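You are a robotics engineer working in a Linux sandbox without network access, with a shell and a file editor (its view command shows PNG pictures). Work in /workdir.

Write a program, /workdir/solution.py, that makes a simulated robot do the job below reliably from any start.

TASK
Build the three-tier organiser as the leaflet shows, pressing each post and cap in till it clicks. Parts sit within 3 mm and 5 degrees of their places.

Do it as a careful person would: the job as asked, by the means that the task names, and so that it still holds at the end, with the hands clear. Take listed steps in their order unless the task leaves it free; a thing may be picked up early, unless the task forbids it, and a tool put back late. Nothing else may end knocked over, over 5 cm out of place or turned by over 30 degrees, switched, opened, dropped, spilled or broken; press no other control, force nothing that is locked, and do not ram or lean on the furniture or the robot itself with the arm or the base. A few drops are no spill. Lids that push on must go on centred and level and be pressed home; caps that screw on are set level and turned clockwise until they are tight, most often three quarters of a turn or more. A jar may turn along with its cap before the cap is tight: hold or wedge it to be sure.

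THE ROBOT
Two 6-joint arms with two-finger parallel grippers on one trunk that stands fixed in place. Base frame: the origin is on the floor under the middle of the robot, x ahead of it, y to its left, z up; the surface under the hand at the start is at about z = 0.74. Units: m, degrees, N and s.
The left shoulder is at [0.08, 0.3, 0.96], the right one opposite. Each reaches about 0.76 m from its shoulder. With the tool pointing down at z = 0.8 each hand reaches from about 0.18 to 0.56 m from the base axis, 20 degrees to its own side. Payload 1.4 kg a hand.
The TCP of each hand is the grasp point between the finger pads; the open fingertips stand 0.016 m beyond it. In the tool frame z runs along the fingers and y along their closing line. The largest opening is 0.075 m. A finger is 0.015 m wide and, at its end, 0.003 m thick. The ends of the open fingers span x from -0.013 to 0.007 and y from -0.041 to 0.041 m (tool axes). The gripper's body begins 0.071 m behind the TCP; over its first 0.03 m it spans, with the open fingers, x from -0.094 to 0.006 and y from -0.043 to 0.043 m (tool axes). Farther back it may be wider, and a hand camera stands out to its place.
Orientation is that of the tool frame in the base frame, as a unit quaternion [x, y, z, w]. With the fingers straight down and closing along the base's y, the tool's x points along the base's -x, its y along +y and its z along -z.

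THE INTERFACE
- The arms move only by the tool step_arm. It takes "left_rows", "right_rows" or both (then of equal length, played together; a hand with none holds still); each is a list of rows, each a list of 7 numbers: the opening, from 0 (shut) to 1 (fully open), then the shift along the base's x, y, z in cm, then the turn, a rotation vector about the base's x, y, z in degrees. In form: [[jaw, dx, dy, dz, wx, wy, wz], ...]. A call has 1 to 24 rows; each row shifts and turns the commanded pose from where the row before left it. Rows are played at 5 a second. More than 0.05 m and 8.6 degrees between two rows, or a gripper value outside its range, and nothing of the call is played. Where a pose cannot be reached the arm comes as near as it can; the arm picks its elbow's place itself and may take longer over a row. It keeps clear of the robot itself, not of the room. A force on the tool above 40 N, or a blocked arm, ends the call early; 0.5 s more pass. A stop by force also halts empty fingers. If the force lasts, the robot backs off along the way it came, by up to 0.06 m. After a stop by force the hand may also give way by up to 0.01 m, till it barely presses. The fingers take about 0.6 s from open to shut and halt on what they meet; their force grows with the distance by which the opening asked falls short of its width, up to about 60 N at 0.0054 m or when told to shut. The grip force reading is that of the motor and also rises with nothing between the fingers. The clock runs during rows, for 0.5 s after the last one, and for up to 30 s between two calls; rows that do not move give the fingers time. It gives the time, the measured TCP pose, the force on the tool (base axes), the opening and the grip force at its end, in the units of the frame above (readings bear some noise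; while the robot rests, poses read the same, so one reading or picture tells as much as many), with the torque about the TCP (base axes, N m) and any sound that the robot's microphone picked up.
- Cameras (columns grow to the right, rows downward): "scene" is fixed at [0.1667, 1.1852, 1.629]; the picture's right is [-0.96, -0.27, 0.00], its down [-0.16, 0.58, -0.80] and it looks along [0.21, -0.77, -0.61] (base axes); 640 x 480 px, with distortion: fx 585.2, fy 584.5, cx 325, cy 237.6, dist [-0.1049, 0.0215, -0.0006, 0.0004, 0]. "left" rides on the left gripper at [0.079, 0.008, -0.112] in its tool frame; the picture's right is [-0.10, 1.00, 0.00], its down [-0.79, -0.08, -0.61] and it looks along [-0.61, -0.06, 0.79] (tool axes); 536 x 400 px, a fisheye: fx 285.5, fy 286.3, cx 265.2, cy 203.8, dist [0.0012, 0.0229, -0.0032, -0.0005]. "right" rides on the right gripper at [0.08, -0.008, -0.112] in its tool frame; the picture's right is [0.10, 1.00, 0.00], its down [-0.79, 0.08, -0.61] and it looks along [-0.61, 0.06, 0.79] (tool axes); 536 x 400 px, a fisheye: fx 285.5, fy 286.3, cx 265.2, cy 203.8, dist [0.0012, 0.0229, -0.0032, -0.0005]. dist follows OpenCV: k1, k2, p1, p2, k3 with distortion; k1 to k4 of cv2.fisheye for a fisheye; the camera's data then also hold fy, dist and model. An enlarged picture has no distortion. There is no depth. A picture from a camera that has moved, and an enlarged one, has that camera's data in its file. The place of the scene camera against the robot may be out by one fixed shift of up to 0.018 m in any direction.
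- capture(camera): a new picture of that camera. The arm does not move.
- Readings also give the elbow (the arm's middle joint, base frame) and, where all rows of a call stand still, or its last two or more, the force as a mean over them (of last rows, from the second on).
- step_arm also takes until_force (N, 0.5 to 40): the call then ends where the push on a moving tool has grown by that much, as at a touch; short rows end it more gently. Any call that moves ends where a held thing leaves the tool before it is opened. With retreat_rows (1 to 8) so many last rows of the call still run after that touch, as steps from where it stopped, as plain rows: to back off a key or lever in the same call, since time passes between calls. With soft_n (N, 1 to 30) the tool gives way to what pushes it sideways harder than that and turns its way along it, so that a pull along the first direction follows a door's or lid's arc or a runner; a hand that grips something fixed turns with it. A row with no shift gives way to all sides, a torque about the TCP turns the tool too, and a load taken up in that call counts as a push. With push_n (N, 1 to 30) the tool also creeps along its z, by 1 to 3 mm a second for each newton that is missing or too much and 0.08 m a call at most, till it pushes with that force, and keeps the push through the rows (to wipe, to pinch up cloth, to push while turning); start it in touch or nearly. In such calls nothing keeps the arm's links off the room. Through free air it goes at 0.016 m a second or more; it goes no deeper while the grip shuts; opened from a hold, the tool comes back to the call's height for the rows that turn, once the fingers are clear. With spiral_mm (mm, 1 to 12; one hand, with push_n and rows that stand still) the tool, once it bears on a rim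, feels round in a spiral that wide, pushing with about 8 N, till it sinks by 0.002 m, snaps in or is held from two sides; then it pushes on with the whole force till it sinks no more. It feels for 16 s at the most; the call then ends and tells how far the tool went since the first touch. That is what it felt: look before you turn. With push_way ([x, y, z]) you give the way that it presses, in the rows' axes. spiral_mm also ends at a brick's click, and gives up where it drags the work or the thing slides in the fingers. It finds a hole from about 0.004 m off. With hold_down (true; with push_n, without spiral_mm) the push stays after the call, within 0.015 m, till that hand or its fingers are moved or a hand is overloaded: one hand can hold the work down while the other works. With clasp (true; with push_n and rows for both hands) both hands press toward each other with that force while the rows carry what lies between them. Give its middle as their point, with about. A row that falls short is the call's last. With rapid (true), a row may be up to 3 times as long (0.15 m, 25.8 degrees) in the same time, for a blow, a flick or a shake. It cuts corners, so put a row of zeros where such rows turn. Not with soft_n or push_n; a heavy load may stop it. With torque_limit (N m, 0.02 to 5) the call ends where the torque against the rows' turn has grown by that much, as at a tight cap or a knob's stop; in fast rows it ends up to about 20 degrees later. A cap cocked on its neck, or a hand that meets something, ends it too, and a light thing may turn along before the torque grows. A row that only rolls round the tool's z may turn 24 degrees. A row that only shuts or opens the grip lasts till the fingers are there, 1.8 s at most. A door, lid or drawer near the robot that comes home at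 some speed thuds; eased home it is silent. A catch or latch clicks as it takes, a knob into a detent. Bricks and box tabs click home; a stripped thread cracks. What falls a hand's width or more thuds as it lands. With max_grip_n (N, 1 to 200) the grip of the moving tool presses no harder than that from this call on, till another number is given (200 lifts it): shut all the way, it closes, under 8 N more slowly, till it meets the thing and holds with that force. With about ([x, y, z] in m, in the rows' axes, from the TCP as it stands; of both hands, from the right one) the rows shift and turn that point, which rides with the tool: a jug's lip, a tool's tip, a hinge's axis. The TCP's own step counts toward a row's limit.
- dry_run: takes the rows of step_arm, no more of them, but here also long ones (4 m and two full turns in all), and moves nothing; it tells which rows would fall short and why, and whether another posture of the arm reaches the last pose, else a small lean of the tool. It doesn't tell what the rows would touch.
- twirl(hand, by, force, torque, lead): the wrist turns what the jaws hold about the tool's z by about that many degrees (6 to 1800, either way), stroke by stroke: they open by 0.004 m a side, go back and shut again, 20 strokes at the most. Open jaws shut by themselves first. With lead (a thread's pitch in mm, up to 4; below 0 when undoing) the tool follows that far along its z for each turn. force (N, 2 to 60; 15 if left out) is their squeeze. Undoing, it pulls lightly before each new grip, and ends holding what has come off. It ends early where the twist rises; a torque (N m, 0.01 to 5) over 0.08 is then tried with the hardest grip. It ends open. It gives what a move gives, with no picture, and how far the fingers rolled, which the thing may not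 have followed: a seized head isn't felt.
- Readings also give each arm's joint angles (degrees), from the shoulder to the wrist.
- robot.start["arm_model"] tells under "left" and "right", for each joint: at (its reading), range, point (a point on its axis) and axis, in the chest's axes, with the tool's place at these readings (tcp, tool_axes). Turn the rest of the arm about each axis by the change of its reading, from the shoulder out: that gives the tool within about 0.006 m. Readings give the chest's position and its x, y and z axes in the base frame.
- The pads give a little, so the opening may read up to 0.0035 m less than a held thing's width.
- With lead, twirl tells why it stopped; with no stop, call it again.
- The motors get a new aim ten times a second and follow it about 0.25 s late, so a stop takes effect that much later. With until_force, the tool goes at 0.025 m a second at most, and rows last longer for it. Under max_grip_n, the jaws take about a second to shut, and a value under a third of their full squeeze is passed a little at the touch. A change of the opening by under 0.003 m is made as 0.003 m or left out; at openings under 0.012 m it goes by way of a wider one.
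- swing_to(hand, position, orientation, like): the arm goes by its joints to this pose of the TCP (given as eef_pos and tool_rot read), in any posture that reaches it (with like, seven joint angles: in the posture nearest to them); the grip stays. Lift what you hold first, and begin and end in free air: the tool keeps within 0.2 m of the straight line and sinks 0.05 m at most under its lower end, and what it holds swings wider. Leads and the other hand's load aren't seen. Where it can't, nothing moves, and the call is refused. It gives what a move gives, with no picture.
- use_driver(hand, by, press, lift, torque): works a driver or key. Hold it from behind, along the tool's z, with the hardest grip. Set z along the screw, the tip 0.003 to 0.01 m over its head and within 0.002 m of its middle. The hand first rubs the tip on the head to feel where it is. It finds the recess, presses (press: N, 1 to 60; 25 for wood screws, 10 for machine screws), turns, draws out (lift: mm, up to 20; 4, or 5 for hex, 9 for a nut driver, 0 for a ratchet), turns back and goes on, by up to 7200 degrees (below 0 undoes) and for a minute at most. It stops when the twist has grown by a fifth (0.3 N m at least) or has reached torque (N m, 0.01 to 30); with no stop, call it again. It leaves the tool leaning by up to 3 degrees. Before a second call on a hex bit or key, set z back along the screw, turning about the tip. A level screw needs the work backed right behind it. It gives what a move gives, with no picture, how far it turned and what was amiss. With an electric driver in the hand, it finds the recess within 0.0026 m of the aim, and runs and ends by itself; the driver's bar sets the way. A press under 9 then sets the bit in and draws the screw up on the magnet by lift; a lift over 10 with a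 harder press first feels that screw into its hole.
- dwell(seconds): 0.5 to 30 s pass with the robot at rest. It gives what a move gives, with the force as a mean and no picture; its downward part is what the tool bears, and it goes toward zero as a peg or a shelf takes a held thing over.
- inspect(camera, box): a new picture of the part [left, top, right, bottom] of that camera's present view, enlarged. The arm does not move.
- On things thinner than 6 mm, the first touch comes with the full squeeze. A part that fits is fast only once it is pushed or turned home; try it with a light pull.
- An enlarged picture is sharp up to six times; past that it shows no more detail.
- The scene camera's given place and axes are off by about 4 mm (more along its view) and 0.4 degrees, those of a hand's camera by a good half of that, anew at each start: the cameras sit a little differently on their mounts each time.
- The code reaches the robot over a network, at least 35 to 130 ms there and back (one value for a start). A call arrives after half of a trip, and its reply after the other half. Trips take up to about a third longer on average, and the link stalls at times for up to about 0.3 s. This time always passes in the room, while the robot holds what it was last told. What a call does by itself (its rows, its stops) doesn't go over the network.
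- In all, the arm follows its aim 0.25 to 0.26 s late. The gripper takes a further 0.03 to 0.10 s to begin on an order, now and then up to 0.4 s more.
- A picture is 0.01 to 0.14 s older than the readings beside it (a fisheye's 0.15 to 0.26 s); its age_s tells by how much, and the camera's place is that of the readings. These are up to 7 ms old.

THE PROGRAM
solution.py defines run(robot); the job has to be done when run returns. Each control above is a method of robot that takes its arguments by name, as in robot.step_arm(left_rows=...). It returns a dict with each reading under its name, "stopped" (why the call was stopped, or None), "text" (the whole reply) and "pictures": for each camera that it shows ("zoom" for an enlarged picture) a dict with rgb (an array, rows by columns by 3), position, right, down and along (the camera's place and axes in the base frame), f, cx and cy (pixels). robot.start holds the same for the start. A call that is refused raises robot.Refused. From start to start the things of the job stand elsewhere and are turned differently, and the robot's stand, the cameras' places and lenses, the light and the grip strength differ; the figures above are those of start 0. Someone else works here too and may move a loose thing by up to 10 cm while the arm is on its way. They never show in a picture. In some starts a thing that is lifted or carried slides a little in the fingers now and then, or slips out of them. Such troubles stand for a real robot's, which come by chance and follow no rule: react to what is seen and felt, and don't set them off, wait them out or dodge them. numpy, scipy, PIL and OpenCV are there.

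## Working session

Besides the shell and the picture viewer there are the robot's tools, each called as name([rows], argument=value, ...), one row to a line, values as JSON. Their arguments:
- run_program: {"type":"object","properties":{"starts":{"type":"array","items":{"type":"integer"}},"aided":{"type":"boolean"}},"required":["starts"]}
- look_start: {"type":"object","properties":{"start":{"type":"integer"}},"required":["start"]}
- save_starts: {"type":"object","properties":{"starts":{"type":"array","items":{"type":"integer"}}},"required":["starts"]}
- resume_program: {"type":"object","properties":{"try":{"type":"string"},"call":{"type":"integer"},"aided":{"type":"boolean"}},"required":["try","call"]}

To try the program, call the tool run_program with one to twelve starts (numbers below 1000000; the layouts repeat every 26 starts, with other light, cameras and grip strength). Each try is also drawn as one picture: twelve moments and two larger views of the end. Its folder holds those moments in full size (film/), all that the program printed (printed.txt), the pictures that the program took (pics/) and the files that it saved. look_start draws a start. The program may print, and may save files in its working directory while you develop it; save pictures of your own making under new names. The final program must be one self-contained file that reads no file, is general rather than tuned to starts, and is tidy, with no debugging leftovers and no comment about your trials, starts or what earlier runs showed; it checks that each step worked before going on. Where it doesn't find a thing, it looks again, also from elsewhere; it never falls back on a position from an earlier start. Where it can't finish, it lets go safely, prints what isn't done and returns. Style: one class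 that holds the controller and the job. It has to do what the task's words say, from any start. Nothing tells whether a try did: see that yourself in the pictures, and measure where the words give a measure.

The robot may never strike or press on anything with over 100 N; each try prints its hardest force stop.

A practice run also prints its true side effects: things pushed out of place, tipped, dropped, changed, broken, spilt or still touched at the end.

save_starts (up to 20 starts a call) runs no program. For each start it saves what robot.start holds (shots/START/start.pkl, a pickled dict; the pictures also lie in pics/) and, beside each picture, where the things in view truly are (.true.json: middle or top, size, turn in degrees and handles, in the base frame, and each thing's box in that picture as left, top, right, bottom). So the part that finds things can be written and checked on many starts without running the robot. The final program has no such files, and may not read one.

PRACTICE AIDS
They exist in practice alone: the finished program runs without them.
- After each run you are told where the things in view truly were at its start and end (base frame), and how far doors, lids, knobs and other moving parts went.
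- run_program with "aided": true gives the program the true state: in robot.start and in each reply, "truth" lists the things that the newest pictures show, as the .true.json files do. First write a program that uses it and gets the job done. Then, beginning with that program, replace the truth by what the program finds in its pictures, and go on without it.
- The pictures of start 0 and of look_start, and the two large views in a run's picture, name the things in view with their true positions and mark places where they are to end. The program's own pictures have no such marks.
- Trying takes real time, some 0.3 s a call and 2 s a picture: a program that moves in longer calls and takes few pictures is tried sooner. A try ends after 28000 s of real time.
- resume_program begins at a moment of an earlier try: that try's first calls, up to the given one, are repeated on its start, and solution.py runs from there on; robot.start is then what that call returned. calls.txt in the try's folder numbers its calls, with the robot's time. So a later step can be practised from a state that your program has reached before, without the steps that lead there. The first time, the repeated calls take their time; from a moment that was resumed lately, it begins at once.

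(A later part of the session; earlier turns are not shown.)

```bash
cd /workdir && cat src/a_base.py src/b_shapes.py
```

```text
"""Builds the three-tier organiser: cream tray, long posts, green tray, short posts, blue tray, caps."""
import contextlib
import copy
import itertools
import math
from functools import lru_cache

import cv2
import numpy as np
from scipy.spatial import cKDTree
from scipy.spatial.transform import Rotation

X, Y, Z = np.eye(3)
HANDS = ("left", "right")
SIDE = {"left": 1.0, "right": -1.0}
OTHER = {"left": "right", "right": "left"}
TABLE = 0.74


# ---------------------------------------------------------------- rigid motions

def unit(v):
    v = np.asarray(v, float)
    return v / (np.linalg.norm(v, axis=-1, keepdims=True) + 1e-12)


def turn(vector):
    """Rotation matrix of a rotation vector in radians."""
    return cv2.Rodrigues(np.asarray(vector, float).reshape(3, 1))[0]


def turn_of(matrix):
    """Rotation vector of a rotation matrix."""
    return Rotation.from_matrix(matrix[:3, :3]).as_rotvec()


def spin(axis, degrees):
    return turn(np.asarray(axis, float) * math.radians(degrees))


def frame(rotation=None, position=(0.0, 0.0, 0.0)):
    out = np.eye(4)
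    if rotation is not None:
        out[:3, :3] = rotation
    out[:3, 3] = position
    return out


def spins(axis, radians):
    """Rotation matrices (n, 3, 3) about one unit axis."""
    cross = np.cross(np.eye(3), axis)
    radians = np.asarray(radians, float)[:, None, None]
    return np.eye(3) + np.sin(radians) * cross + (1 - np.cos(radians)) * (cross @ cross)


def frames(rotations, positions):
    out = np.tile(np.eye(4), (len(rotations), 1, 1))
    out[:, :3, :3], out[:, :3, 3] = rotations, positions
    return out


def inverse(pose):
    return frame(pose[:3, :3].T, -pose[:3, :3].T @ pose[:3, 3])


def apply(pose, points):
    return np.asarray(points, float) @ pose[:3, :3].T + pose[:3, 3]


def shifted(pose, shift):
    return frame(pose[:3, :3], pose[:3, 3] + shift)


def angle_between(a, b):
    return math.degrees(math.acos(float(np.clip(unit(a) @ unit(b), -1.0, 1.0))))


def aligning(a, b):
    """The smallest rotation that takes direction a to direction b."""
    a, b = unit(a), unit(b)
    axis = np.cross(a, b)
    if np.linalg.norm(axis) < 1e-9:
        axis = np.cross(a, X if abs(a[0]) < 0.9 else Y)
    return spin(unit(axis), angle_between(a, b))


def apart(a, b):
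    """Distance and angle (degrees) between two poses."""
    return (float(np.linalg.norm(a[:3, 3] - b[:3, 3])),
            math.degrees(np.linalg.norm(turn_of(a[:3, :3] @ b[:3, :3].T))))


def blend(a, b, share):
    return frame(turn(share * turn_of(b[:3, :3] @ a[:3, :3].T)) @ a[:3, :3],
                 a[:3, 3] + share * (b[:3, 3] - a[:3, 3]))


def nudged(pose, change):
    """The pose shifted and turned along its own axes by a six-vector."""
    return pose @ frame(turn(change[3:]), change[:3])


def change_between(pose, other):
    step = inverse(pose) @ other
    return np.r_[step[:3, 3], turn_of(step)]


def yaw_of(pose):
    return math.degrees(math.atan2(pose[1, 0], pose[0, 0]))


def wrap(degrees, period=360.0):
    return (degrees + period / 2) % period - period / 2


# ---------------------------------------------------------------- arm kinematics
# Joint vectors have six angles in degrees, without the model's idle third joint.

UPPER_ARM, FOREARM, FOREARM_BEND = 0.264, math.hypot(0.245, 0.06), math.atan2(0.06, 0.245)
WRIST_LINK = 0.074
WRIST_IN_TOOL = np.array([-0.044, 0.0, -0.1663])
LOW = np.array([-148.0, -88.0, 24.0, -88.0, 10.0, -118.0])
HIGH = np.array([173.0, 118.0, 155.0, 88.0, 170.0, 118.0])
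STIFFNESS = np.array([80.0, 80.0, 80.0, 10.0, 10.0, 10.0])
DEAD_BAND = np.array([0.25, 0.85, 0.38, 0.38, 0.36, 0.34])
JOINT_LEVERS = np.radians([0.45, 0.4, 0.35, 0.25, 0.2, 0.12])


def arm_base(hand):
    return np.array([0.06, 0.3 * SIDE[hand], 0.96])


def arm_chain(hand, q):
    """Tool poses (n, 4, 4), and the places and axes of the six joints (n, 6, 3), for joint vectors."""
    q = np.radians(np.asarray(q, float).reshape(-1, 6))
    s = SIDE[hand]
    rot, place = np.eye(3), arm_base(hand)
    places, axes = [], []
    for axis, angle, link in ((-s * Z, q[:, 0], (0.02, 0, 0)), (Y, q[:, 1], (0, 0, UPPER_ARM)),
                              (Y, q[:, 2] - math.pi / 2, (0.245, 0, 0.06)),
                              (Y, q[:, 3] - math.pi / 2, (0, 0, -WRIST_LINK)),
                              (s * X, q[:, 4] - math.pi / 2, (0, 0, 0)),
                              (s * Z, q[:, 5], WRIST_IN_TOOL * [1, -1, 1])):
        rot = rot @ spins(axis, angle)
        places.append(np.broadcast_to(place, (len(q), 3)))
        axes.append(rot @ axis)
        place = place + rot @ link
    return frames(rot * [-1, 1, -1], place), np.stack(places, 1), np.stack(axes, 1)


def arm_solve(hand, poses):
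    """Elbow-up joint vectors (n, 6) for tool poses; beyond its reach the arm comes out stretched."""
    poses = np.asarray(poses).reshape(-1, 4, 4)
    s = SIDE[hand]
    rot = poses[:, :3, :3]
    w = poses[:, :3, 3] + rot @ WRIST_IN_TOOL - arm_base(hand)
    heading = np.arctan2(w[:, 1], w[:, 0])
    out = np.stack([np.cos(heading), np.sin(heading), 0 * heading], 1)
    z = rot[:, :, 2]
    roll = np.arcsin(np.clip((z * np.cross(Z, out)).sum(1), -1, 1))
    lean = np.arctan2((z * out).sum(1), -z[:, 2])
    axis = out * np.cos(lean)[:, None] + Z * np.sin(lean)[:, None]
    twist = np.arctan2(-(rot[:, :, 1] * axis).sum(1), -(rot[:, :, 0] * axis).sum(1))
    r = np.hypot(w[:, 0], w[:, 1]) - 0.02 - WRIST_LINK * np.sin(lean)
    h = w[:, 2] + WRIST_LINK * np.cos(lean)
    bend = np.arccos(np.clip((r * r + h * h - UPPER_ARM ** 2 - FOREARM ** 2) / (2 * UPPER_ARM * FOREARM), -1, 1))
    q2 = np.arctan2(r, h) - np.arctan2(FOREARM * np.sin(bend), UPPER_ARM + FOREARM * np.cos(bend))
    q3 = bend + FOREARM_BEND
    return np.degrees(np.stack([-s * heading, q2, q3, math.pi - lean - q2 - q3, math.pi / 2 + s * roll,
                                s * twist], 1))


def joint_room(q):
    """Degrees from the nearest joint limit; an almost stretched elbow counts as a limit."""
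    return np.minimum(q - LOW, HIGH - q).min(-1)


def arm_slope(hand, q, point=(0.0, 0.0, 0.0)):
    """Where a point of the tool is, and how it shifts and turns for a degree of each joint (6, 6)."""
    poses, places, axes = arm_chain(hand, q)
    place = apply(poses[0], point)
    return place, np.radians(np.vstack([np.cross(axes[0], place - places[0]).T, axes[0].T]))


def wind_up(hand, q, force, point=(0.0, 0.0, 0.0)):
    """Degrees by which the commands must lead the joints for a point of the tool to exert a force."""
    poses, places, axes = arm_chain(hand, q)
    lever = (poses[:, :3, :3] @ point + poses[:, :3, 3])[:, None] - places
    angles = np.degrees(np.cross(axes, lever) @ force / STIFFNESS)
    return angles + DEAD_BAND * np.tanh(angles / DEAD_BAND / 2)


# ---------------------------------------------------------------- shapes of the parts

PEG, PEG_RADIUS, BODY_RADIUS, KNOB_RADIUS = 0.014, 0.006, 0.0095, 0.0114
TOP_PEG, COLLAR = 0.012, 0.004
POST_LENGTH = {"long": 0.106, "short": 0.081}
CAP_PEG, CAP_LENGTH = 0.012, 0.027
TRAY_HEIGHT, WALL_HEIGHT, WALL, FLOOR, FOOT = 0.030, 0.0255, 0.003, 0.0028, 0.008
SOCKETS = np.array([[0.087, 0.0544, 0], [-0.087, 0.0544, 0], [-0.087, -0.0544, 0], [0.087, -0.0544, 0]])
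GRID = (0.01781, 0.01781)
WALLS = (0.087, 0.0544)
BORE, MOUTH, MOUTH_DEPTH, PERFORATION = 0.0062, 0.008, 0.002, 0.0027
HOLDER_SIZE, HOLDER_HOLE, HOLDER_PITCH = np.array([0.28, 0.056, 0.021]), 0.0069, 0.048
HOLDER_HOLES = np.array([[HOLDER_PITCH * (i - 2.5), 0.0, HOLDER_SIZE[2]] for i in range(6)])


class Shape:
    """A rigid thing made of upright cylinders and boxes, with the edges that a camera sees on it.

    A crease is a sample of an edge between two faces: point, tangent, the two faces' normals, weight.
    A flank is a cone's side, whose outline depends on the viewpoint: x, y, z0, r0, z1, r1.
    """

    def __init__(self):
        self.cylinders, self.boxes = np.zeros((0, 5)), np.zeros((0, 6))
        self.creases, self.flanks = np.zeros((0, 13)), np.zeros((0, 6))

    def add_creases(self, points, tangents, first, second, weight):
        columns = [np.broadcast_to(v, points.shape) for v in (points, tangents, first, second)]
        self.creases = np.vstack([self.creases, np.column_stack(columns + [np.full(len(points), weight)])])

    def add_ring(self, centre, radius, first, second, count, weight=1.0):
        """A circular edge; its faces' normals are given as (outward, upward)."""
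        a = (np.arange(count) + 0.5) * 2 * math.pi / count
        out = np.column_stack([np.cos(a), np.sin(a), 0 * a])
        self.add_creases(centre + radius * out, np.cross(Z, out), first[0] * out + first[1] * Z,
                         second[0] * out + second[1] * Z, weight)

    def add_line(self, a, b, first, second, weight=1.0):
        a, b = np.asarray(a, float), np.asarray(b, float)
        share = np.linspace(0.03, 0.97, max(3, int(np.linalg.norm(b - a) / 0.004)))[:, None]
        self.add_creases(a + share * (b - a), unit(b - a), first, second, weight)

    def add_turned(self, profile, centre=(0.0, 0.0, 0.0), count=32):
        """A solid of revolution; the profile lists (z, radius) from below, from the axis to the axis."""
        centre = np.asarray(centre, float)
        normals = [unit([b[0] - a[0], a[1] - b[1]]) for a, b in zip(profile, profile[1:])]
        for (z, r), before, after in zip(profile[1:], normals, normals[1:]):
            convex = before[0] * after[1] - before[1] * after[0] > 0
            self.add_ring(centre + z * Z, r, before, after, count if r > 0.007 else count * 2 // 3,
                          1.0 if convex else 0.3)
        for (z0, r0), (z1, r1) in zip(profile, profile[1:]):
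            if z1 > z0:
                z0, z1 = z0 + centre[2], z1 + centre[2]
                self.flanks = np.vstack([self.flanks, [*centre[:2], z0, r0, z1, r1]])
                self.cylinders = np.vstack([self.cylinders, [*centre[:2], z0, z1, min(r0, r1)]])

    def add_box(self, low, high):
        self.boxes = np.vstack([self.boxes, np.r_[low, high]])

    def joined(self, other, shift):
        out = Shape()
        x, y, z = shift
        out.cylinders = np.vstack([self.cylinders, other.cylinders + [x, y, z, z, 0]])
        out.boxes = np.vstack([self.boxes, other.boxes + [x, y, z, x, y, z]])
        out.flanks = np.vstack([self.flanks, other.flanks + [x, y, z, 0, z, 0]])
        out.creases = np.vstack([self.creases, other.creases + np.r_[x, y, z, np.zeros(10)]])
        return out

    def bounds(self):
        x, y, z0, z1, r = self.cylinders.T
        corners = np.vstack([self.boxes.reshape(-1, 3), np.column_stack([x - r, y - r, z0]),
                             np.column_stack([x + r, y + r, z1])])
        return corners.min(0), corners.max(0)

    def hides(self, eye, points, grow=-0.0003):
        """Which lines of sight from the eye to the points pass through the solid."""
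        ray = points - eye
        ray = np.where(np.abs(ray) < 1e-9, 1e-9, ray)[:, None, :]
        hidden = np.zeros(len(points), bool)
        if len(self.boxes):
            a, b = (self.boxes[:, :3] - grow - eye) / ray, (self.boxes[:, 3:] + grow - eye) / ray
            enter, leave = np.minimum(a, b).max(2), np.maximum(a, b).min(2)
            hidden |= (np.maximum(enter, 0) < np.minimum(leave, 1)).any(1)
        if len(self.cylinders):
            c = self.cylinders
            off = eye[:2] - c[:, :2]
            square, mixed = (ray[..., :2] ** 2).sum(2), (ray[..., :2] * off).sum(2)
            root = np.sqrt(np.maximum(mixed ** 2 - square * ((off ** 2).sum(1) - (c[:, 4] + grow) ** 2), 0))
            a, b = (c[:, 2] - grow - eye[2]) / ray[..., 2], (c[:, 3] + grow - eye[2]) / ray[..., 2]
            enter = np.maximum((-mixed - root) / square, np.minimum(a, b))
            leave = np.minimum((-mixed + root) / square, np.maximum(a, b))
            hidden |= (np.maximum(enter, 0) < np.minimum(leave, 1)).any(1)
        return hidden

    def edges(self, eye):
        """Visible edge samples: points, tangents, outward directions (zero on inner edges), weights."""
        c = self.creases
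        sight = unit(eye - c[:, :3])
        first, second = (c[:, 6:9] * sight).sum(1), (c[:, 9:12] * sight).sum(1)
        outline = first * second < 0
        outward = (c[:, 6:9] + c[:, 9:12]) * outline[:, None]
        seen = np.maximum(first, second) > 0.05
        rows = [np.column_stack([c[:, :6], outward, c[:, 12] * np.where(outline, 1.0, 0.4)])[seen]]
        for x, y, z0, r0, z1, r1 in self.flanks:
            off = eye - [x, y, z0]
            cosine = (r0 + off[2] * (r1 - r0) / (z1 - z0)) / (math.hypot(off[0], off[1]) + 1e-9)
            if abs(cosine) < 0.98:
                count = max(1, int((z1 - z0) / 0.0015))
                share = ((np.arange(count) + 0.5) / count)[:, None]
                for sign in (-1, 1):
                    angle = math.atan2(off[1], off[0]) + sign * math.acos(cosine)
                    out = np.array([math.cos(angle), math.sin(angle), 0])
                    a, b = [x, y, z0] + r0 * out, [x, y, z1] + r1 * out
                    rows.append(np.column_stack([a + share * (b - a),
                                                 np.tile(np.r_[unit(b - a), out, 1.0], (count, 1))]))
        rows = np.vstack(rows)
        rows = rows[~self.hides(eye, rows[:, :3])]
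        return rows[:, :3], rows[:, 3:6], rows[:, 6:9], rows[:, 9]

    def gap(self, points):
        """Signed distance of points from the solid."""
        p = points[:, None, :]
        best = np.full(len(points), 1.0)
        if len(self.boxes):
            d = np.maximum(self.boxes[:, :3] - p, p - self.boxes[:, 3:])
            best = np.minimum(best, (np.linalg.norm(np.maximum(d, 0), axis=2) + np.minimum(d.max(2), 0)).min(1))
        if len(self.cylinders):
            c = self.cylinders
            radial = np.hypot(p[..., 0] - c[:, 0], p[..., 1] - c[:, 1]) - c[:, 4]
            axial = np.maximum(c[:, 2] - p[..., 2], p[..., 2] - c[:, 3])
            d = np.hypot(np.maximum(radial, 0), np.maximum(axial, 0)) + np.minimum(np.maximum(radial, axial), 0)
            best = np.minimum(best, d.min(1))
        return best


def post_shape(length):
    """A post, with its origin at the tip of its lower peg."""
    seat = length - TOP_PEG
    shape = Shape()
    shape.add_turned([(0, 0), (0, 0.0045), (0.002, PEG_RADIUS), (PEG, PEG_RADIUS), (PEG, BODY_RADIUS),
                      (seat - COLLAR, BODY_RADIUS), (seat - COLLAR, 0.0108), (seat, 0.0108), (seat, PEG_RADIUS),
                      (length - 0.003, PEG_RADIUS), (length, 0.0038), (length, 0)])
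    return shape


def cap_shape():
    """A cap, with its origin at the tip of its peg."""
    shape = Shape()
    shape.add_turned([(0, 0), (0, 0.0045), (0.002, PEG_RADIUS), (CAP_PEG, PEG_RADIUS), (CAP_PEG, KNOB_RADIUS),
                      (0.022, KNOB_RADIUS), (CAP_LENGTH, 0.0085), (CAP_LENGTH, 0)])
    return shape


def tray_shape(feet):
    """A tray, with its origin in the middle of its underside."""
    shape = Shape()
    for socket in SOCKETS:
        shape.add_turned([(0, 0), (0, KNOB_RADIUS), (TRAY_HEIGHT, KNOB_RADIUS), (TRAY_HEIGHT, 0)], socket)
        shape.cylinders[-1, 3] -= MOUTH_DEPTH
        shape.add_ring(socket + TRAY_HEIGHT * Z, MOUTH, (0, 1), (-0.7, 0.7), 24, 0.5)
        shape.add_ring(socket + (TRAY_HEIGHT - MOUTH_DEPTH) * Z, BORE, (-0.7, 0.7), (-1, 0), 24, 1.5)
        if feet:
            shape.cylinders = np.vstack([shape.cylinders, [*socket[:2], -FOOT, 0, 0.0105]])
    shape.add_box([-WALLS[0], -WALLS[1], 0], [WALLS[0], WALLS[1], FLOOR])
    for out, along, reach, half in ((X, Y, WALLS[0], WALLS[1]), (Y, X, WALLS[1], WALLS[0])):
        for out in (out, -out):
            a, b = out * reach - along * (half - 0.012), out * reach + along * (half - 0.012)
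            corners = np.array([a - out * WALL / 2, b + out * WALL / 2 + WALL_HEIGHT * Z])
            shape.add_box(corners.min(0), corners.max(0))
            for face, z, normal in ((out, WALL_HEIGHT, Z), (-out, WALL_HEIGHT, Z), (out, 0, -Z)):
                shift = face * WALL / 2 + z * Z
                shape.add_line(a + shift, b + shift, face, normal, 0.6)
    for i in range(-4, 5):
        for j in range(-2, 3):
            if abs(i) + abs(j) < 6:
                shape.add_ring(np.array([GRID[0] * i, GRID[1] * j, FLOOR]), PERFORATION, (0, 1), (-1, 0), 10)
    return shape


def holder_shape():
    """A post holder, with its origin in the middle of its underside."""
    shape = Shape()
    half = HOLDER_SIZE / 2
    shape.add_box([-half[0], -half[1], 0], [half[0], half[1], HOLDER_SIZE[2]])
    for out, along in ((X, Y), (-X, Y), (Y, X), (-Y, X)):
        for z, normal, weight in ((HOLDER_SIZE[2], Z, 0.6), (0, -Z, 0.2)):
            middle = out * half + z * Z
            shape.add_line(middle - along * half, middle + along * half, out, normal, weight)
    for hole in HOLDER_HOLES:
        shape.add_ring(hole, HOLDER_HOLE, (0, 1), (-1, 0), 24, 1.5)
    return shape


def chest_shape():
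    """The robot's chest and shoulders, in the base frame."""
    shape = Shape()
    shape.add_box([-0.15, -0.47, 0.6], [0.16, 0.47, 0.9])
    for hand in HANDS:
        shape.add_turned([(-0.1, 0), (-0.1, 0.07), (0.15, 0.07), (0.15, 0)], arm_base(hand))
    return shape


CHEST = chest_shape()
SHAPES = {"cream": tray_shape(True), "green": tray_shape(False), "blue": tray_shape(False),
          "long": post_shape(POST_LENGTH["long"]), "short": post_shape(POST_LENGTH["short"]),
          "cap": cap_shape(), "holder": holder_shape()}


# ---------------------------------------------------------------- shape of the gripper, in the tool frame

FULL_OPENING, FINGERTIP = 0.075, 0.016
GRIPPER_OUTLINE = ((0.007, FINGERTIP), (-0.005, FINGERTIP), (-0.097, -0.058), (0.098, -0.11))


def finger_section(z):
    """A finger's far x, and how far its inner and outer face stand out from the opening, at tool z."""
    return (np.interp(z, [-0.058, -0.048, -0.033, FINGERTIP], [-0.097, -0.070, -0.048, -0.005]),
            np.interp(z, [-0.07, FINGERTIP], [0.003, 0.0]),
            np.interp(z, [-0.06, -0.012, FINGERTIP], [0.027, 0.0085, 0.003]))


@lru_cache(16)
def gripper_shape(opening):
    shape = Shape()
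    shape.add_box([-0.094, -0.045, -0.092], [0.007, 0.045, -0.068])
    shape.add_box([-0.073, -0.029, -0.2], [-0.015, 0.029, -0.092])
    levels = [FINGERTIP, 0.012, 0.007, 0.001, -0.006, -0.013, -0.02, -0.027, -0.034, -0.042, -0.05, -0.058, -0.076]
    for side in (-1, 1):
        for front, back in zip(levels, levels[1:]):
            far, _, outer = finger_section(back)
            ys = sorted(side * (opening / 2 + np.array([finger_section(front)[1], outer])))
            shape.add_box([far, ys[0], back], [0.007, ys[1], front])

        def corner(x, z, face):
            return x, side * (opening / 2 + finger_section(z)[face]), z

        inward, slant = -side * Y, unit([-0.75, 0, 0.66])
        for _ in range(3):
            shape.add_line(corner(0.0065, 0.0155, 1), corner(0.0065, 0.0155, 2), X, Z, 2.0)
        shape.add_line(corner(0.005, FINGERTIP, 1), corner(-0.004, FINGERTIP, 1), inward, Z, 2.0)
        shape.add_line(corner(-0.006, 0.0149, 1), corner(-0.045, -0.0296, 1), inward, slant)
        for front, back in ((0.014, -0.012), (-0.012, -0.045)):
            shape.add_line(corner(0.006, front, 2), corner(0.006, back, 2), X, -inward)
    return shape


@lru_cache(None)
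def gripper_balls(hand, opening):
    """Balls (x, y, z, radius) that fill the gripper, the wrist and the hand's camera."""
    balls = [(x, y, -0.08, 0.013) for x in np.linspace(-0.083, -0.004, 5) for y in np.linspace(-0.034, 0.034, 4)]
    balls += [(x, 0.004 * SIDE[hand], -0.122, 0.009) for x in np.linspace(-0.005, 0.07, 7)]
    balls += [(-0.044, 0, -0.108, 0.033), (-0.044, 0, -0.138, 0.033), (-0.082, 0, -0.101, 0.015),
              (-0.044, 0, -0.168, 0.038), (0.087, 0.008 * SIDE[hand], -0.12, 0.018)]
    for z in (0.0145, 0.01, 0.005, -0.001, -0.008, -0.016, -0.025, -0.035, -0.047, -0.061):
        far, inner, outer = finger_section(z)
        r = (outer - inner) / 2
        for x in np.linspace(far + r, 0.007 - r, int((0.007 - far - 2 * r) / max(0.007, 1.4 * r)) + 2):
            balls += [(x, side * (opening / 2 + inner + r), z, r) for side in (-1, 1)]
    return np.array(balls)


@lru_cache(None)
def part_balls(kind):
    """Balls (x, y, z, radius) that fill a part."""
    if kind == "cap":
        return np.array([(0, 0, 0.006, 0.006), (0, 0, 0.017, 0.012)])
    if kind in POST_LENGTH:
        length = POST_LENGTH[kind]
        return np.array([(0, 0, 0.006, 0.006), (0, 0, length - 0.006, 0.006)]
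                        + [(0, 0, z, 0.0105) for z in np.linspace(0.022, length - 0.017, 7)])
    heights = (0.003, 0.011, 0.02) if kind == "cream" else (0.011, 0.02)
    balls = [(x, y, z, KNOB_RADIUS) for x, y, _ in SOCKETS for z in heights]
    for x in np.linspace(-WALLS[0], WALLS[0], 13):
        for y in np.linspace(-WALLS[1], WALLS[1], 8):
            rim = abs(x) == WALLS[0] or abs(y) == WALLS[1]
            balls += [(x, y, z, 0.003) for z in ((0.003, WALL_HEIGHT - 0.003) if rim else (0.003,))]
    return np.array(balls)
```

```bash
cd /workdir && cat src/c_vision.py src/d_calib.py src/e_world.py
```

```text
# ---------------------------------------------------------------- pictures and fitting

class View:
    """A picture with its camera; points and rays are in the camera's frame."""

    def __init__(self, picture):
        self.rgb = np.asarray(picture["rgb"])[..., :3].astype(np.float32)
        self.height, self.width = self.rgb.shape[:2]
        axes = np.column_stack([picture["right"], picture["down"], picture["along"]])
        self.pose = frame(Rotation.from_matrix(axes).as_matrix(), picture["position"])
        self.focal = np.array([picture["f"], picture.get("fy", picture["f"])], float)
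        self.centre = np.array([picture["cx"], picture["cy"]], float)
        self.model = picture.get("model")
        self.dist = np.asarray(picture.get("dist", ()), float)
        self.tone = cv2.GaussianBlur(np.log(self.rgb + 30.0), (0, 0), 0.7)
        self.usable = np.ones((self.height, self.width), np.uint8)

    def without(self, mask):
        other = copy.copy(self)
        other.usable = self.usable * (mask == 0)
        return other

    def project(self, points):
        p = np.asarray(points, float).reshape(-1, 3)
        if self.model == "fisheye":
            r = np.hypot(p[:, 0], p[:, 1]) + 1e-12
            t = np.minimum(np.arctan2(r, p[:, 2]), 1.6)
            k = self.dist
            s = t * t
            xy = p[:, :2] * (t * (1 + s * (k[0] + s * (k[1] + s * (k[2] + s * k[3])))) / r)[:, None]
        else:
            xy = p[:, :2] / np.maximum(p[:, 2:], 1e-3)
            if len(self.dist):
                k1, k2, p1, p2, k3 = self.dist
                x, y = xy.T
                s = np.minimum(x * x + y * y, 1.5)
                radial = 1 + s * (k1 + s * (k2 + s * k3))
                xy = np.column_stack([x * radial + 2 * p1 * x * y + p2 * (s + 2 * x * x),
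                                      y * radial + 2 * p2 * x * y + p1 * (s + 2 * y * y)])
        return xy * self.focal + self.centre

    def rays(self, pixels):
        xy = (np.asarray(pixels, float).reshape(-1, 2) - self.centre) / self.focal
        if self.model == "fisheye":
            bent = np.hypot(xy[:, 0], xy[:, 1]) + 1e-12
            t, k = bent.copy(), self.dist
            for _ in range(6):
                s = t * t
                t = bent / (1 + s * (k[0] + s * (k[1] + s * (k[2] + s * k[3]))))
            return np.column_stack([xy * (np.sin(t) / bent)[:, None], np.cos(t)])
        if len(self.dist):
            xy = cv2.undistortPoints(xy[:, None], np.eye(3), self.dist)[:, 0]
        return unit(np.column_stack([xy, np.ones(len(xy))]))

    def shows(self, pixels, border=2):
        """Which pixels lie in the usable part of the picture."""
        u, v = np.round(pixels).astype(int).T
        inside = (u >= border) & (v >= border) & (u < self.width - border) & (v < self.height - border)
        return inside & (self.usable[np.clip(v, 0, self.height - 1), np.clip(u, 0, self.width - 1)] > 0)

    def outline(self, shape, pose, others=()):
        """The shape's edge samples that this picture shows: points, pixels, normals, sides, weights."""
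        points, tangents, outward, weights = shape.edges(inverse(pose)[:3, 3])
        points, tangents, outward = apply(pose, points), tangents @ pose[:3, :3].T, outward @ pose[:3, :3].T
        pixels = self.project(points)
        keep = self.shows(pixels) & (points[:, 2] > 0.01)
        for other, place in others:
            into = inverse(place)
            keep[keep] = ~other.hides(into[:3, 3], apply(into, points[keep]), 0.0007)
        points, pixels = points[keep], pixels[keep]
        along = self.project(points + 1e-4 * tangents[keep]) - pixels
        normals = unit(along[:, ::-1] * [1, -1])
        sides = np.sign(((self.project(points + 1e-4 * outward[keep]) - pixels) * normals).sum(1))
        return points, pixels, normals, sides, weights[keep]

    def steps(self, pixels, normals, sides, reach, tint):
        """The strongest colour steps along each normal: offsets in pixels, and strengths."""
        pitch = max(1.0, reach / 12.0)
        count = int(math.ceil(reach / pitch)) + 2
        offsets = np.arange(-count, count + 1) * pitch
        line = pixels[:, None] + offsets[None, :, None] * normals[:, None]
        across = normals[:, None, ::-1] * [1, -1] * pitch
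        profile = sum(cv2.remap(self.tone, (line + k * across).astype(np.float32), None, cv2.INTER_LINEAR,
                                borderMode=cv2.BORDER_REPLICATE) for k in (-1, 0, 1)) / 3
        slope = profile[:, 2:] - profile[:, :-2]
        size = np.linalg.norm(slope, axis=2)
        a, b, c = size[:, :-2], size[:, 1:-1], size[:, 2:]
        strength = np.where((b >= a) & (b > c), b * b / (b * b + 0.08 ** 2), 0) * (0.5 + np.minimum(b, 0.5))
        if tint is not None:
            strength *= np.where((slope[:, 1:-1] @ tint) * sides[:, None] > 0, 0.25, 1.0)
        exact = offsets[2:-2] + pitch * np.clip(0.5 * (a - c) / np.minimum(a - 2 * b + c, -1e-9), -0.5, 0.5)
        best = np.argsort(-strength, axis=1)[:, :4]
        return np.take_along_axis(exact, best, 1), np.take_along_axis(strength, best, 1)

    def spots(self, shape, pose, reach, tint, others, count):
        """Poses, shifted across the line of sight, at which a shape's edges lie best on those of the picture."""
        points, pixels, normals, sides, weights = self.outline(shape, pose, others)
        if len(points) < 6:
            return []
        middle = points.mean(0)
        scale = self.focal[0] / np.linalg.norm(middle)
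        pitch = max(1.0, 0.0007 * scale)
        steps = pitch * np.arange(-int(reach * scale / pitch) - 1, int(reach * scale / pitch) + 2)
        shifts = np.stack(np.meshgrid(steps, steps), -1).reshape(-1, 2)
        places = np.float32(pixels + shifts[:, None])
        down, right = (cv2.remap(slope * 2 * pitch, places, None, cv2.INTER_LINEAR) for slope in
                       np.gradient(cv2.GaussianBlur(self.tone, (0, 0), 0.8 * pitch), axis=(0, 1)))
        across = right * normals[:, :1] + down * normals[:, 1:]
        along = down * normals[:, :1] - right * normals[:, 1:]
        power = (across ** 2).sum(2)
        strength = power / (power + 6 * (along ** 2).sum(2) + 0.04 ** 2)
        score = (strength * np.where((across @ tint) * sides > 0, 0.5, 1.0)) @ weights
        found, pixel = [], self.project(middle)
        for _ in range(count):
            shift = shifts[score.argmax()]
            score[np.linalg.norm(shifts - shift, axis=1) < 0.003 * scale] = -1.0
            found.append(shifted(pose, self.rays(pixel + shift)[0] * np.linalg.norm(middle) - middle))
        return found


TINTS = {"cream": np.array([0.1, 0.45, 0.45]), "green": np.array([-1.0, 1.0, 0.0]),
         "blue": np.array([-1.0, 0.0, 1.0]), "holder": np.array([1.0, 0.5, -0.7])}


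def spread(shift, degrees):
    """Information matrix for standard deviations along and about a thing's own axes."""
    sigma = np.r_[np.broadcast_to(shift, 3), np.radians(np.broadcast_to(degrees, 3))]
    return np.diag(1 / sigma ** 2)


class Fit:
    """A shape's pose in the camera's frame, found from its edges.

    score is the share of the expected edges that were found, count their summed weight, and
    information what they tell about the pose.
    """

    def __init__(self, view, shape, start, prior, reach, tint=None, others=(), expected=None):
        expected = start if expected is None else expected
        self.pose, self.score, self.count, self.information = start, 0.0, 0.0, np.zeros((6, 6))
        distance = max(np.linalg.norm(start[:3, 3]), 0.08)
        finest = max(distance / view.focal[0] * 2.5, 0.0007)
        reach = max(reach, finest)
        while True:
            pixels = max(reach * view.focal[0] / distance, 2.5)
            found = self.measure(view, shape, pixels, tint, others)
            if found is None:
                self.score = self.count = 0.0
                return
            self.solve(*found, pixels, prior, expected)
            if reach <= finest:
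                return
            reach = max(reach * 0.55, finest)

    def measure(self, view, shape, reach, tint, others):
        points, pixels, normals, sides, weights = view.outline(shape, self.pose, others)
        if len(points) < 6:
            return None
        offsets, strengths = view.steps(pixels, normals, sides, reach, tint)
        slope = np.column_stack([((view.project(points + 1e-5 * axis) - pixels) * normals).sum(1) * 1e5
                                 for axis in self.pose[:3, :3].T])
        jacobian = np.column_stack([slope, np.cross(apply(inverse(self.pose), points), slope)])
        return jacobian, offsets, strengths, weights

    def solve(self, jacobian, offsets, strengths, weights, reach, prior, expected):
        """Weighs each sample's candidate edges by their distance, ever more narrowly."""
        change, drift = np.zeros(6), change_between(expected, self.pose)
        for narrow in (0.6, 0.5, 0.4, 0.3, 0.25, 0.24):
            sigma = reach * narrow
            misses = offsets - (jacobian @ change)[:, None]
            likely = strengths * np.exp(-0.5 * (misses / sigma) ** 2)
            total = likely.sum(1)
            trust = weights * total / (total + 0.15)
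            pull = (likely * offsets).sum(1) / (total + 1e-9)
            weighted = jacobian * (trust / sigma ** 2 / 4)[:, None]
            self.information = weighted.T @ jacobian
            change = np.linalg.solve(self.information + prior, weighted.T @ pull - prior @ drift)
        self.pose = nudged(self.pose, change)
        self.count = float(trust.sum())
        self.score = self.count / float(weights.sum())


def fit_part(view, shape, expected, prior, reach, others, tries=2):
    """Fits a post or cap, beginning where it is expected and where its outline matches the picture best."""
    starts = [expected] + view.spots(shape, expected, reach, TINTS["cream"], others, tries)
    return max((Fit(view, shape, start, prior, 0.004, TINTS["cream"], others, expected) for start in starts),
               key=lambda fit: fit.score)


# ---------------------------------------------------------------- where the hands truly are

TRAYS = ("cream", "green", "blue")
PLAY = np.array([0.17, 0.03, 0.01, 0.02, 0.07, 0.04])


def tray_on_table(kind, x, y, yaw):
    return frame(spin(Z, yaw), (x, y, TABLE + (FOOT if kind == "cream" else 0.0)))


class Calibration:
    """Kalman filter over each arm's errors and the places of the trays that rest on the table.

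    An arm has joint offsets (6), sag under the hand's weight (6), and a shift and turn of its base (6)
    and of its camera (6); a tray has x, y and yaw.
    """

    ARM_SIGMA = np.r_[0.7, 1.0, 1.0, 2.0, 2.0, 3.0, 0.0, 1.0, 1.0, 2.0, 3.0, 2.0,
                      [0.005] * 3, [0.006] * 3, [0.003] * 3, [0.005] * 3]

    def __init__(self, mounts):
        self.mounts = mounts
        self.finger_shift = {hand: np.zeros(3) for hand in HANDS}
        self.slots = {"left": np.arange(24), "right": np.arange(24, 48)}
        self.slots.update({kind: np.arange(48, 51) + 3 * i for i, kind in enumerate(TRAYS)})
        self.state = np.zeros(57)
        self.covariance = np.diag(np.r_[self.ARM_SIGMA, self.ARM_SIGMA, np.ones(9)] ** 2)

    def errors(self, hand, values=None):
        e = self.state[self.slots[hand]] if values is None else values
        base = frame(None, arm_base(hand))
        return e[:6], e[6:12], nudged(base, e[12:18]) @ inverse(base), nudged(np.eye(4), e[18:])

    @staticmethod
    def load(hand, q):
        """The lever of the hand's weight about each joint."""
        poses, places, axes = arm_chain(hand, q)
        centre = poses[:, :3, 3] + poses[:, :3, :3] @ [-0.04, 0.0, -0.1]
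        return (np.cross(centre[:, None] - places, -Z) * axes).sum(2)

    def flange(self, hand, q, values=None):
        offsets, sag, base, mount = self.errors(hand, values)
        return base @ arm_chain(hand, q + offsets + sag * self.load(hand, q))[0] @ mount

    def links(self, hand, q):
        """The elbow, the forearm's end, the wrist's hub and the way that its motor stands out."""
        offsets, sag, base, _ = self.errors(hand)
        _, places, axes = arm_chain(hand, q + offsets + sag * self.load(hand, q))
        return (*(apply(base, places[:, i]) for i in (2, 3, 4)), SIDE[hand] * axes[:, 4])

    def camera(self, hand, q, values=None):
        return self.flange(hand, q, values)[0] @ self.mounts[hand]

    def camera_in_tool(self, hand):
        return shifted(self.mounts[hand], -self.finger_shift[hand])

    def tools(self, hand, q):
        return self.flange(hand, q) @ frame(None, self.finger_shift[hand])

    def solve(self, hand, poses):
        """Joint readings at which the tool truly has these poses."""
        offsets, sag, base, mount = self.errors(hand)
        q = arm_solve(hand, inverse(base) @ poses @ inverse(mount @ frame(None, self.finger_shift[hand])))
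        return q - offsets - sag * self.load(hand, q - offsets)

    def tray(self, kind):
        return tray_on_table(kind, *self.state[self.slots[kind]])

    def place_tray(self, kind, pose):
        slot = self.slots[kind]
        self.state[slot] = pose[0, 3], pose[1, 3], yaw_of(pose)
        self.covariance[slot, :] = self.covariance[:, slot] = 0.0
        self.loosen_tray(kind, 0.05, 15.0)

    def loosen_tray(self, kind, shift, degrees):
        slot = self.slots[kind]
        self.covariance[slot, slot] += np.array([shift, shift, degrees]) ** 2

    def loosen_arm(self, hand, share):
        slot = self.slots[hand]
        self.covariance[slot, slot] += (share * self.ARM_SIGMA) ** 2

    def observe(self, hand, q, kind, fit, gate=30.0):
        """Takes in a tray's pose in a hand's camera, unless it is too far from what was expected."""
        slot = np.r_[self.slots[hand], self.slots[kind]]

        def miss(values):
            expected = inverse(self.camera(hand, q, values[:24])) @ tray_on_table(kind, *values[24:])
            return change_between(fit.pose, expected)

        noise = np.linalg.inv(fit.information + spread(0.02, 10)) + np.linalg.inv(spread(0.0007, 0.2))
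        state = self.state.copy()
        for _ in range(3):
            here = miss(state[slot])
            slope = np.column_stack([miss(state[slot] + step) - here for step in 1e-5 * np.eye(27)]) * 1e5
            shared = self.covariance[:, slot] @ slope.T
            weight = np.linalg.inv(slope @ shared[slot] + noise)
            surprise = -here - slope @ (self.state - state)[slot]
            state = self.state + shared @ weight @ surprise
        if surprise @ weight @ surprise > gate:
            return False
        self.state = state
        self.covariance = self.covariance - shared @ weight @ shared.T
        self.loosen_arm(hand, 0.015)
        return True


# ---------------------------------------------------------------- things on the table

NAMES = {"cream": "cream tray", "green": "green tray", "blue": "blue tray", "long": "long post",
         "short": "short post", "cap": "cap"}
LENGTH = {"cap": CAP_LENGTH, **POST_LENGTH}
FOOTPRINT = {"holder": (0.28, 0.056), "cap": (0.023, 0.023), "long": (0.106, 0.019), "short": (0.081, 0.019),
             **{kind: (0.185, 0.119) for kind in TRAYS}}


class Thing:
    """A rigid thing and its place in the base frame."""

    def __init__(self, kind, pose):
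        self.kind, self.pose, self.shape = kind, pose, SHAPES[kind]
        self.setbacks, self.sighting, self.doubtful, self.vetted = [], None, False, False

    @property
    def middle(self):
        return apply(self.pose, LENGTH.get(self.kind, TRAY_HEIGHT) / 2 * Z)

    @property
    def attitude(self):
        up = self.pose[2, 2]
        return "upright" if up > 0.8 else "inverted" if up < -0.8 else "lying"

    def come_to_rest(self):
        """Takes the pose that the part falls into when it is let go over the table."""
        heading = self.pose @ frame(spin(Y, -90)) if self.attitude == "lying" else self.pose
        self.pose = resting_pose(self.kind, self.attitude, *self.middle[:2], yaw_of(heading))


def resting_pose(kind, attitude, x, y, yaw, floor=TABLE):
    """A part at rest with its middle over (x, y); a lying one points its top towards yaw."""
    if kind in TRAYS:
        return tray_on_table(kind, x, y, yaw)
    if kind == "holder" or attitude == "upright":
        return frame(spin(Z, yaw), (x, y, floor))
    if attitude == "inverted":
        return frame(spin(Z, yaw) @ spin(Y, 180), (x, y, floor + LENGTH[kind]))
    slope, height = {"cap": (0.0, KNOB_RADIUS), "short": (1.4, 0.0102), "long": (1.0, 0.0102)}[kind]
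    rotation = spin(Z, yaw) @ spin(Y, 90 - slope)
    return frame(rotation, np.array([x, y, floor + height]) - rotation @ Z * LENGTH[kind] / 2)


def likenesses(kind, x, y, yaw):
    """The resting parts that a cap-like or post-like patch may turn out to be."""
    if kind == "cap":
        options = [("cap", "upright", 0), ("cap", "inverted", 0)]
        options += [("cap", "lying", yaw + heading) for heading in range(0, 360, 45)]
    else:
        options = [(post, "lying", yaw + flip) for post in POST_LENGTH for flip in (0, 180)]
    return [Thing(name, resting_pose(name, attitude, x, y, heading)) for name, attitude, heading in options]


def site_gap(site, points):
    """How far points are, seen from above, from a tray at the building site."""
    local = np.abs(apply(inverse(site), points)[:, :2]) - SOCKETS[0, :2] - KNOB_RADIUS
    return np.linalg.norm(np.maximum(local, 0), axis=1)


def resting_prior(pose, shift, yaw, height=0.002, tilt=0.7):
    """Information about a resting thing's pose: freer across the table than up from it."""
    axes = np.kron(np.eye(2), pose[:3, :3])
    return axes.T @ spread([shift, shift, height], [tilt, tilt, yaw]) @ axes


def held_prior(pose, shift, degrees):
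    """Information about a held thing's pose, for standard deviations along and about the tool's axes."""
    rotation = pose[:3, :3]
    axes = np.block([[rotation, np.cross(np.eye(3), pose[:3, 3]) @ rotation], [np.zeros((3, 3)), rotation]])
    return axes.T @ spread(shift, degrees) @ axes


def silhouette(view, shape, pose, grow=0.0):
    """The pixels that a shape covers, for its pose in the camera's frame."""
    mask = np.zeros((view.height, view.width), np.uint8)
    angles = np.linspace(0, 2 * math.pi, 16, endpoint=False)
    ring = np.column_stack([np.cos(angles), np.sin(angles), 0 * angles])
    hulls = [np.vstack([[x, y, z0 - grow] + (r0 + grow) * ring, [x, y, z1 + grow] + (r1 + grow) * ring])
             for x, y, z0, r0, z1, r1 in shape.flanks]
    for box in shape.boxes:
        axes = [np.linspace(a - grow, b + grow, 2 + int((b - a) / 0.03)) for a, b in zip(box[:3], box[3:])]
        hulls.append(np.stack(np.meshgrid(*axes), -1).reshape(-1, 3))
    for hull in hulls:
        points = apply(pose, hull)
        points = points[points[:, 2] > 0.01]
        if len(points) > 2:
            pixels = np.clip(view.project(points), -3000, 3000)
            cv2.fillConvexPoly(mask, cv2.convexHull(np.round(pixels * 8).astype(np.int32)), 1, shift=3)
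    return mask > 0


def colour_maps(view, table):
    """How much each pixel looks like each kind of thing (0 to 1), judged against the table's pixels."""
    tone = cv2.GaussianBlur(np.log(view.rgb + 8.0), (0, 0), 0.8)
    tone -= np.median(tone[table], axis=0)
    green, blue, light = tone[..., 1] - tone[..., 0], tone[..., 2] - tone[..., 1], tone[..., 1]

    def ramp(value, low, high):
        return np.clip((value - low) / (high - low), 0, 1)

    pale = ramp(green, 0.34, 0.26) * ramp(light, -0.4, -0.2)
    maps = {"green": ramp(green, 0.22, 0.36) * ramp(blue, 0.2, 0.1),
            "blue": ramp(green, 0.22, 0.36) * ramp(blue, 0.18, 0.3),
            "holder": ramp(blue, -0.04, -0.12) * ramp(green, 0.09, 0.05) * ramp(light, -0.2, 0.1),
            "white": ramp(blue, 0.1, 0.16) * ramp(green, 0.04, 0.09) * pale,
            "cream": ramp(green / 0.1 + light / 0.45, 0.7, 1.4) * ramp(blue, -0.17, -0.1) * pale}
    maps["bare"] = ramp(np.abs(green), 0.07, 0.04) * ramp(np.abs(blue), 0.1, 0.06) * (1 - maps["cream"])
    return maps


class Chart:
    """A map of the table seen from above; rows run along x."""

    CELL = 0.003
    CORNER = np.array([0.12, -0.84])
    SIZE = (290, 540)

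    @classmethod
    def points(cls, height):
        x, y = np.meshgrid(*(c + cls.CELL * np.arange(n) for c, n in zip(cls.CORNER, cls.SIZE)), indexing="ij")
        return np.stack([x, y, np.full(cls.SIZE, height)], -1)

    @classmethod
    def cells(cls, points):
        index = np.round((points[..., :2] - cls.CORNER) / cls.CELL).astype(int)
        return np.clip(index[..., 0], 0, cls.SIZE[0] - 1), np.clip(index[..., 1], 0, cls.SIZE[1] - 1)

    def __init__(self, view, camera, height):
        points = apply(inverse(camera), self.points(height).reshape(-1, 3))
        pixels = view.project(points)
        steep = np.linalg.norm(points, axis=1) < 2.6 * (camera[2, 3] - height)
        self.seen = (view.shows(pixels, 4) & (points[:, 2] > 0.02) & steep).reshape(self.SIZE)
        self.pixels = pixels.reshape(*self.SIZE, 2).astype(np.float32)

    def draw(self, image):
        return cv2.remap(np.float32(image), self.pixels, None, cv2.INTER_LINEAR) * self.seen

    def matches(self, layer, kind, least, most, spacing):
        """Places (score, x, y, yaw) where the layer holds a patch of the thing's footprint and little around it."""
        length, width = FOOTPRINT[kind]
        rim = 0.009 if kind in LENGTH else 0.021
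        half = int((math.hypot(length, width) / 2 + rim) / self.CELL) + 2
        x, y = np.mgrid[-half:half + 1, -half:half + 1] * self.CELL
        signed = np.float32(2 * layer - self.seen)
        best, heading = np.full(self.SIZE, -1.0, np.float32), np.zeros(self.SIZE)
        for yaw in (0,) if kind == "cap" else range(0, 180, 10 if kind in TRAYS else 6):
            c, s = math.cos(math.radians(yaw)), math.sin(math.radians(yaw))
            out = (np.hypot(x, y) - width / 2 if kind == "cap" else
                   np.maximum(np.abs(c * x + s * y) - length / 2, np.abs(c * y - s * x) - width / 2))
            inside, around = out < 0, (out > 0.005) & (out < 0.005 + rim)
            score = cv2.filter2D(signed, -1, np.float32(inside / inside.sum() - around / around.sum()) / 2,
                                 borderType=cv2.BORDER_CONSTANT)
            heading[score > best] = yaw
            best = np.maximum(best, score)
        found = []
        while len(found) < most and best.max() > least:
            i, j = np.unravel_index(best.argmax(), self.SIZE)
            found.append((float(best[i, j]), *(self.CORNER + self.CELL * np.array([i, j])), heading[i, j]))
            cv2.circle(best, (int(j), int(i)), int(spacing / self.CELL), -1.0, -1)
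        return found


def fit_tray(view, kind, start, prior, reach, others=(), shape=None):
    """Fits a tray, and tries the neighbouring rows of holes in case it has locked on the wrong one."""
    tint = None if shape else TINTS[kind]
    shape = shape or SHAPES[kind]
    best = Fit(view, shape, start, prior, reach, tint, others)
    for _ in range(2 if reach > 0.005 else 0):
        if best.score > 0.6:
            break
        tries = [Fit(view, shape, nudged(best.pose, np.array([i * GRID[0], j * GRID[1], 0, 0, 0, 0])), prior,
                     0.005, tint, others, start) for i in (-1, 0, 1) for j in (-1, 0, 1) if i or j]
        best = max([best] + tries, key=lambda fit: fit.score)
    return best
```

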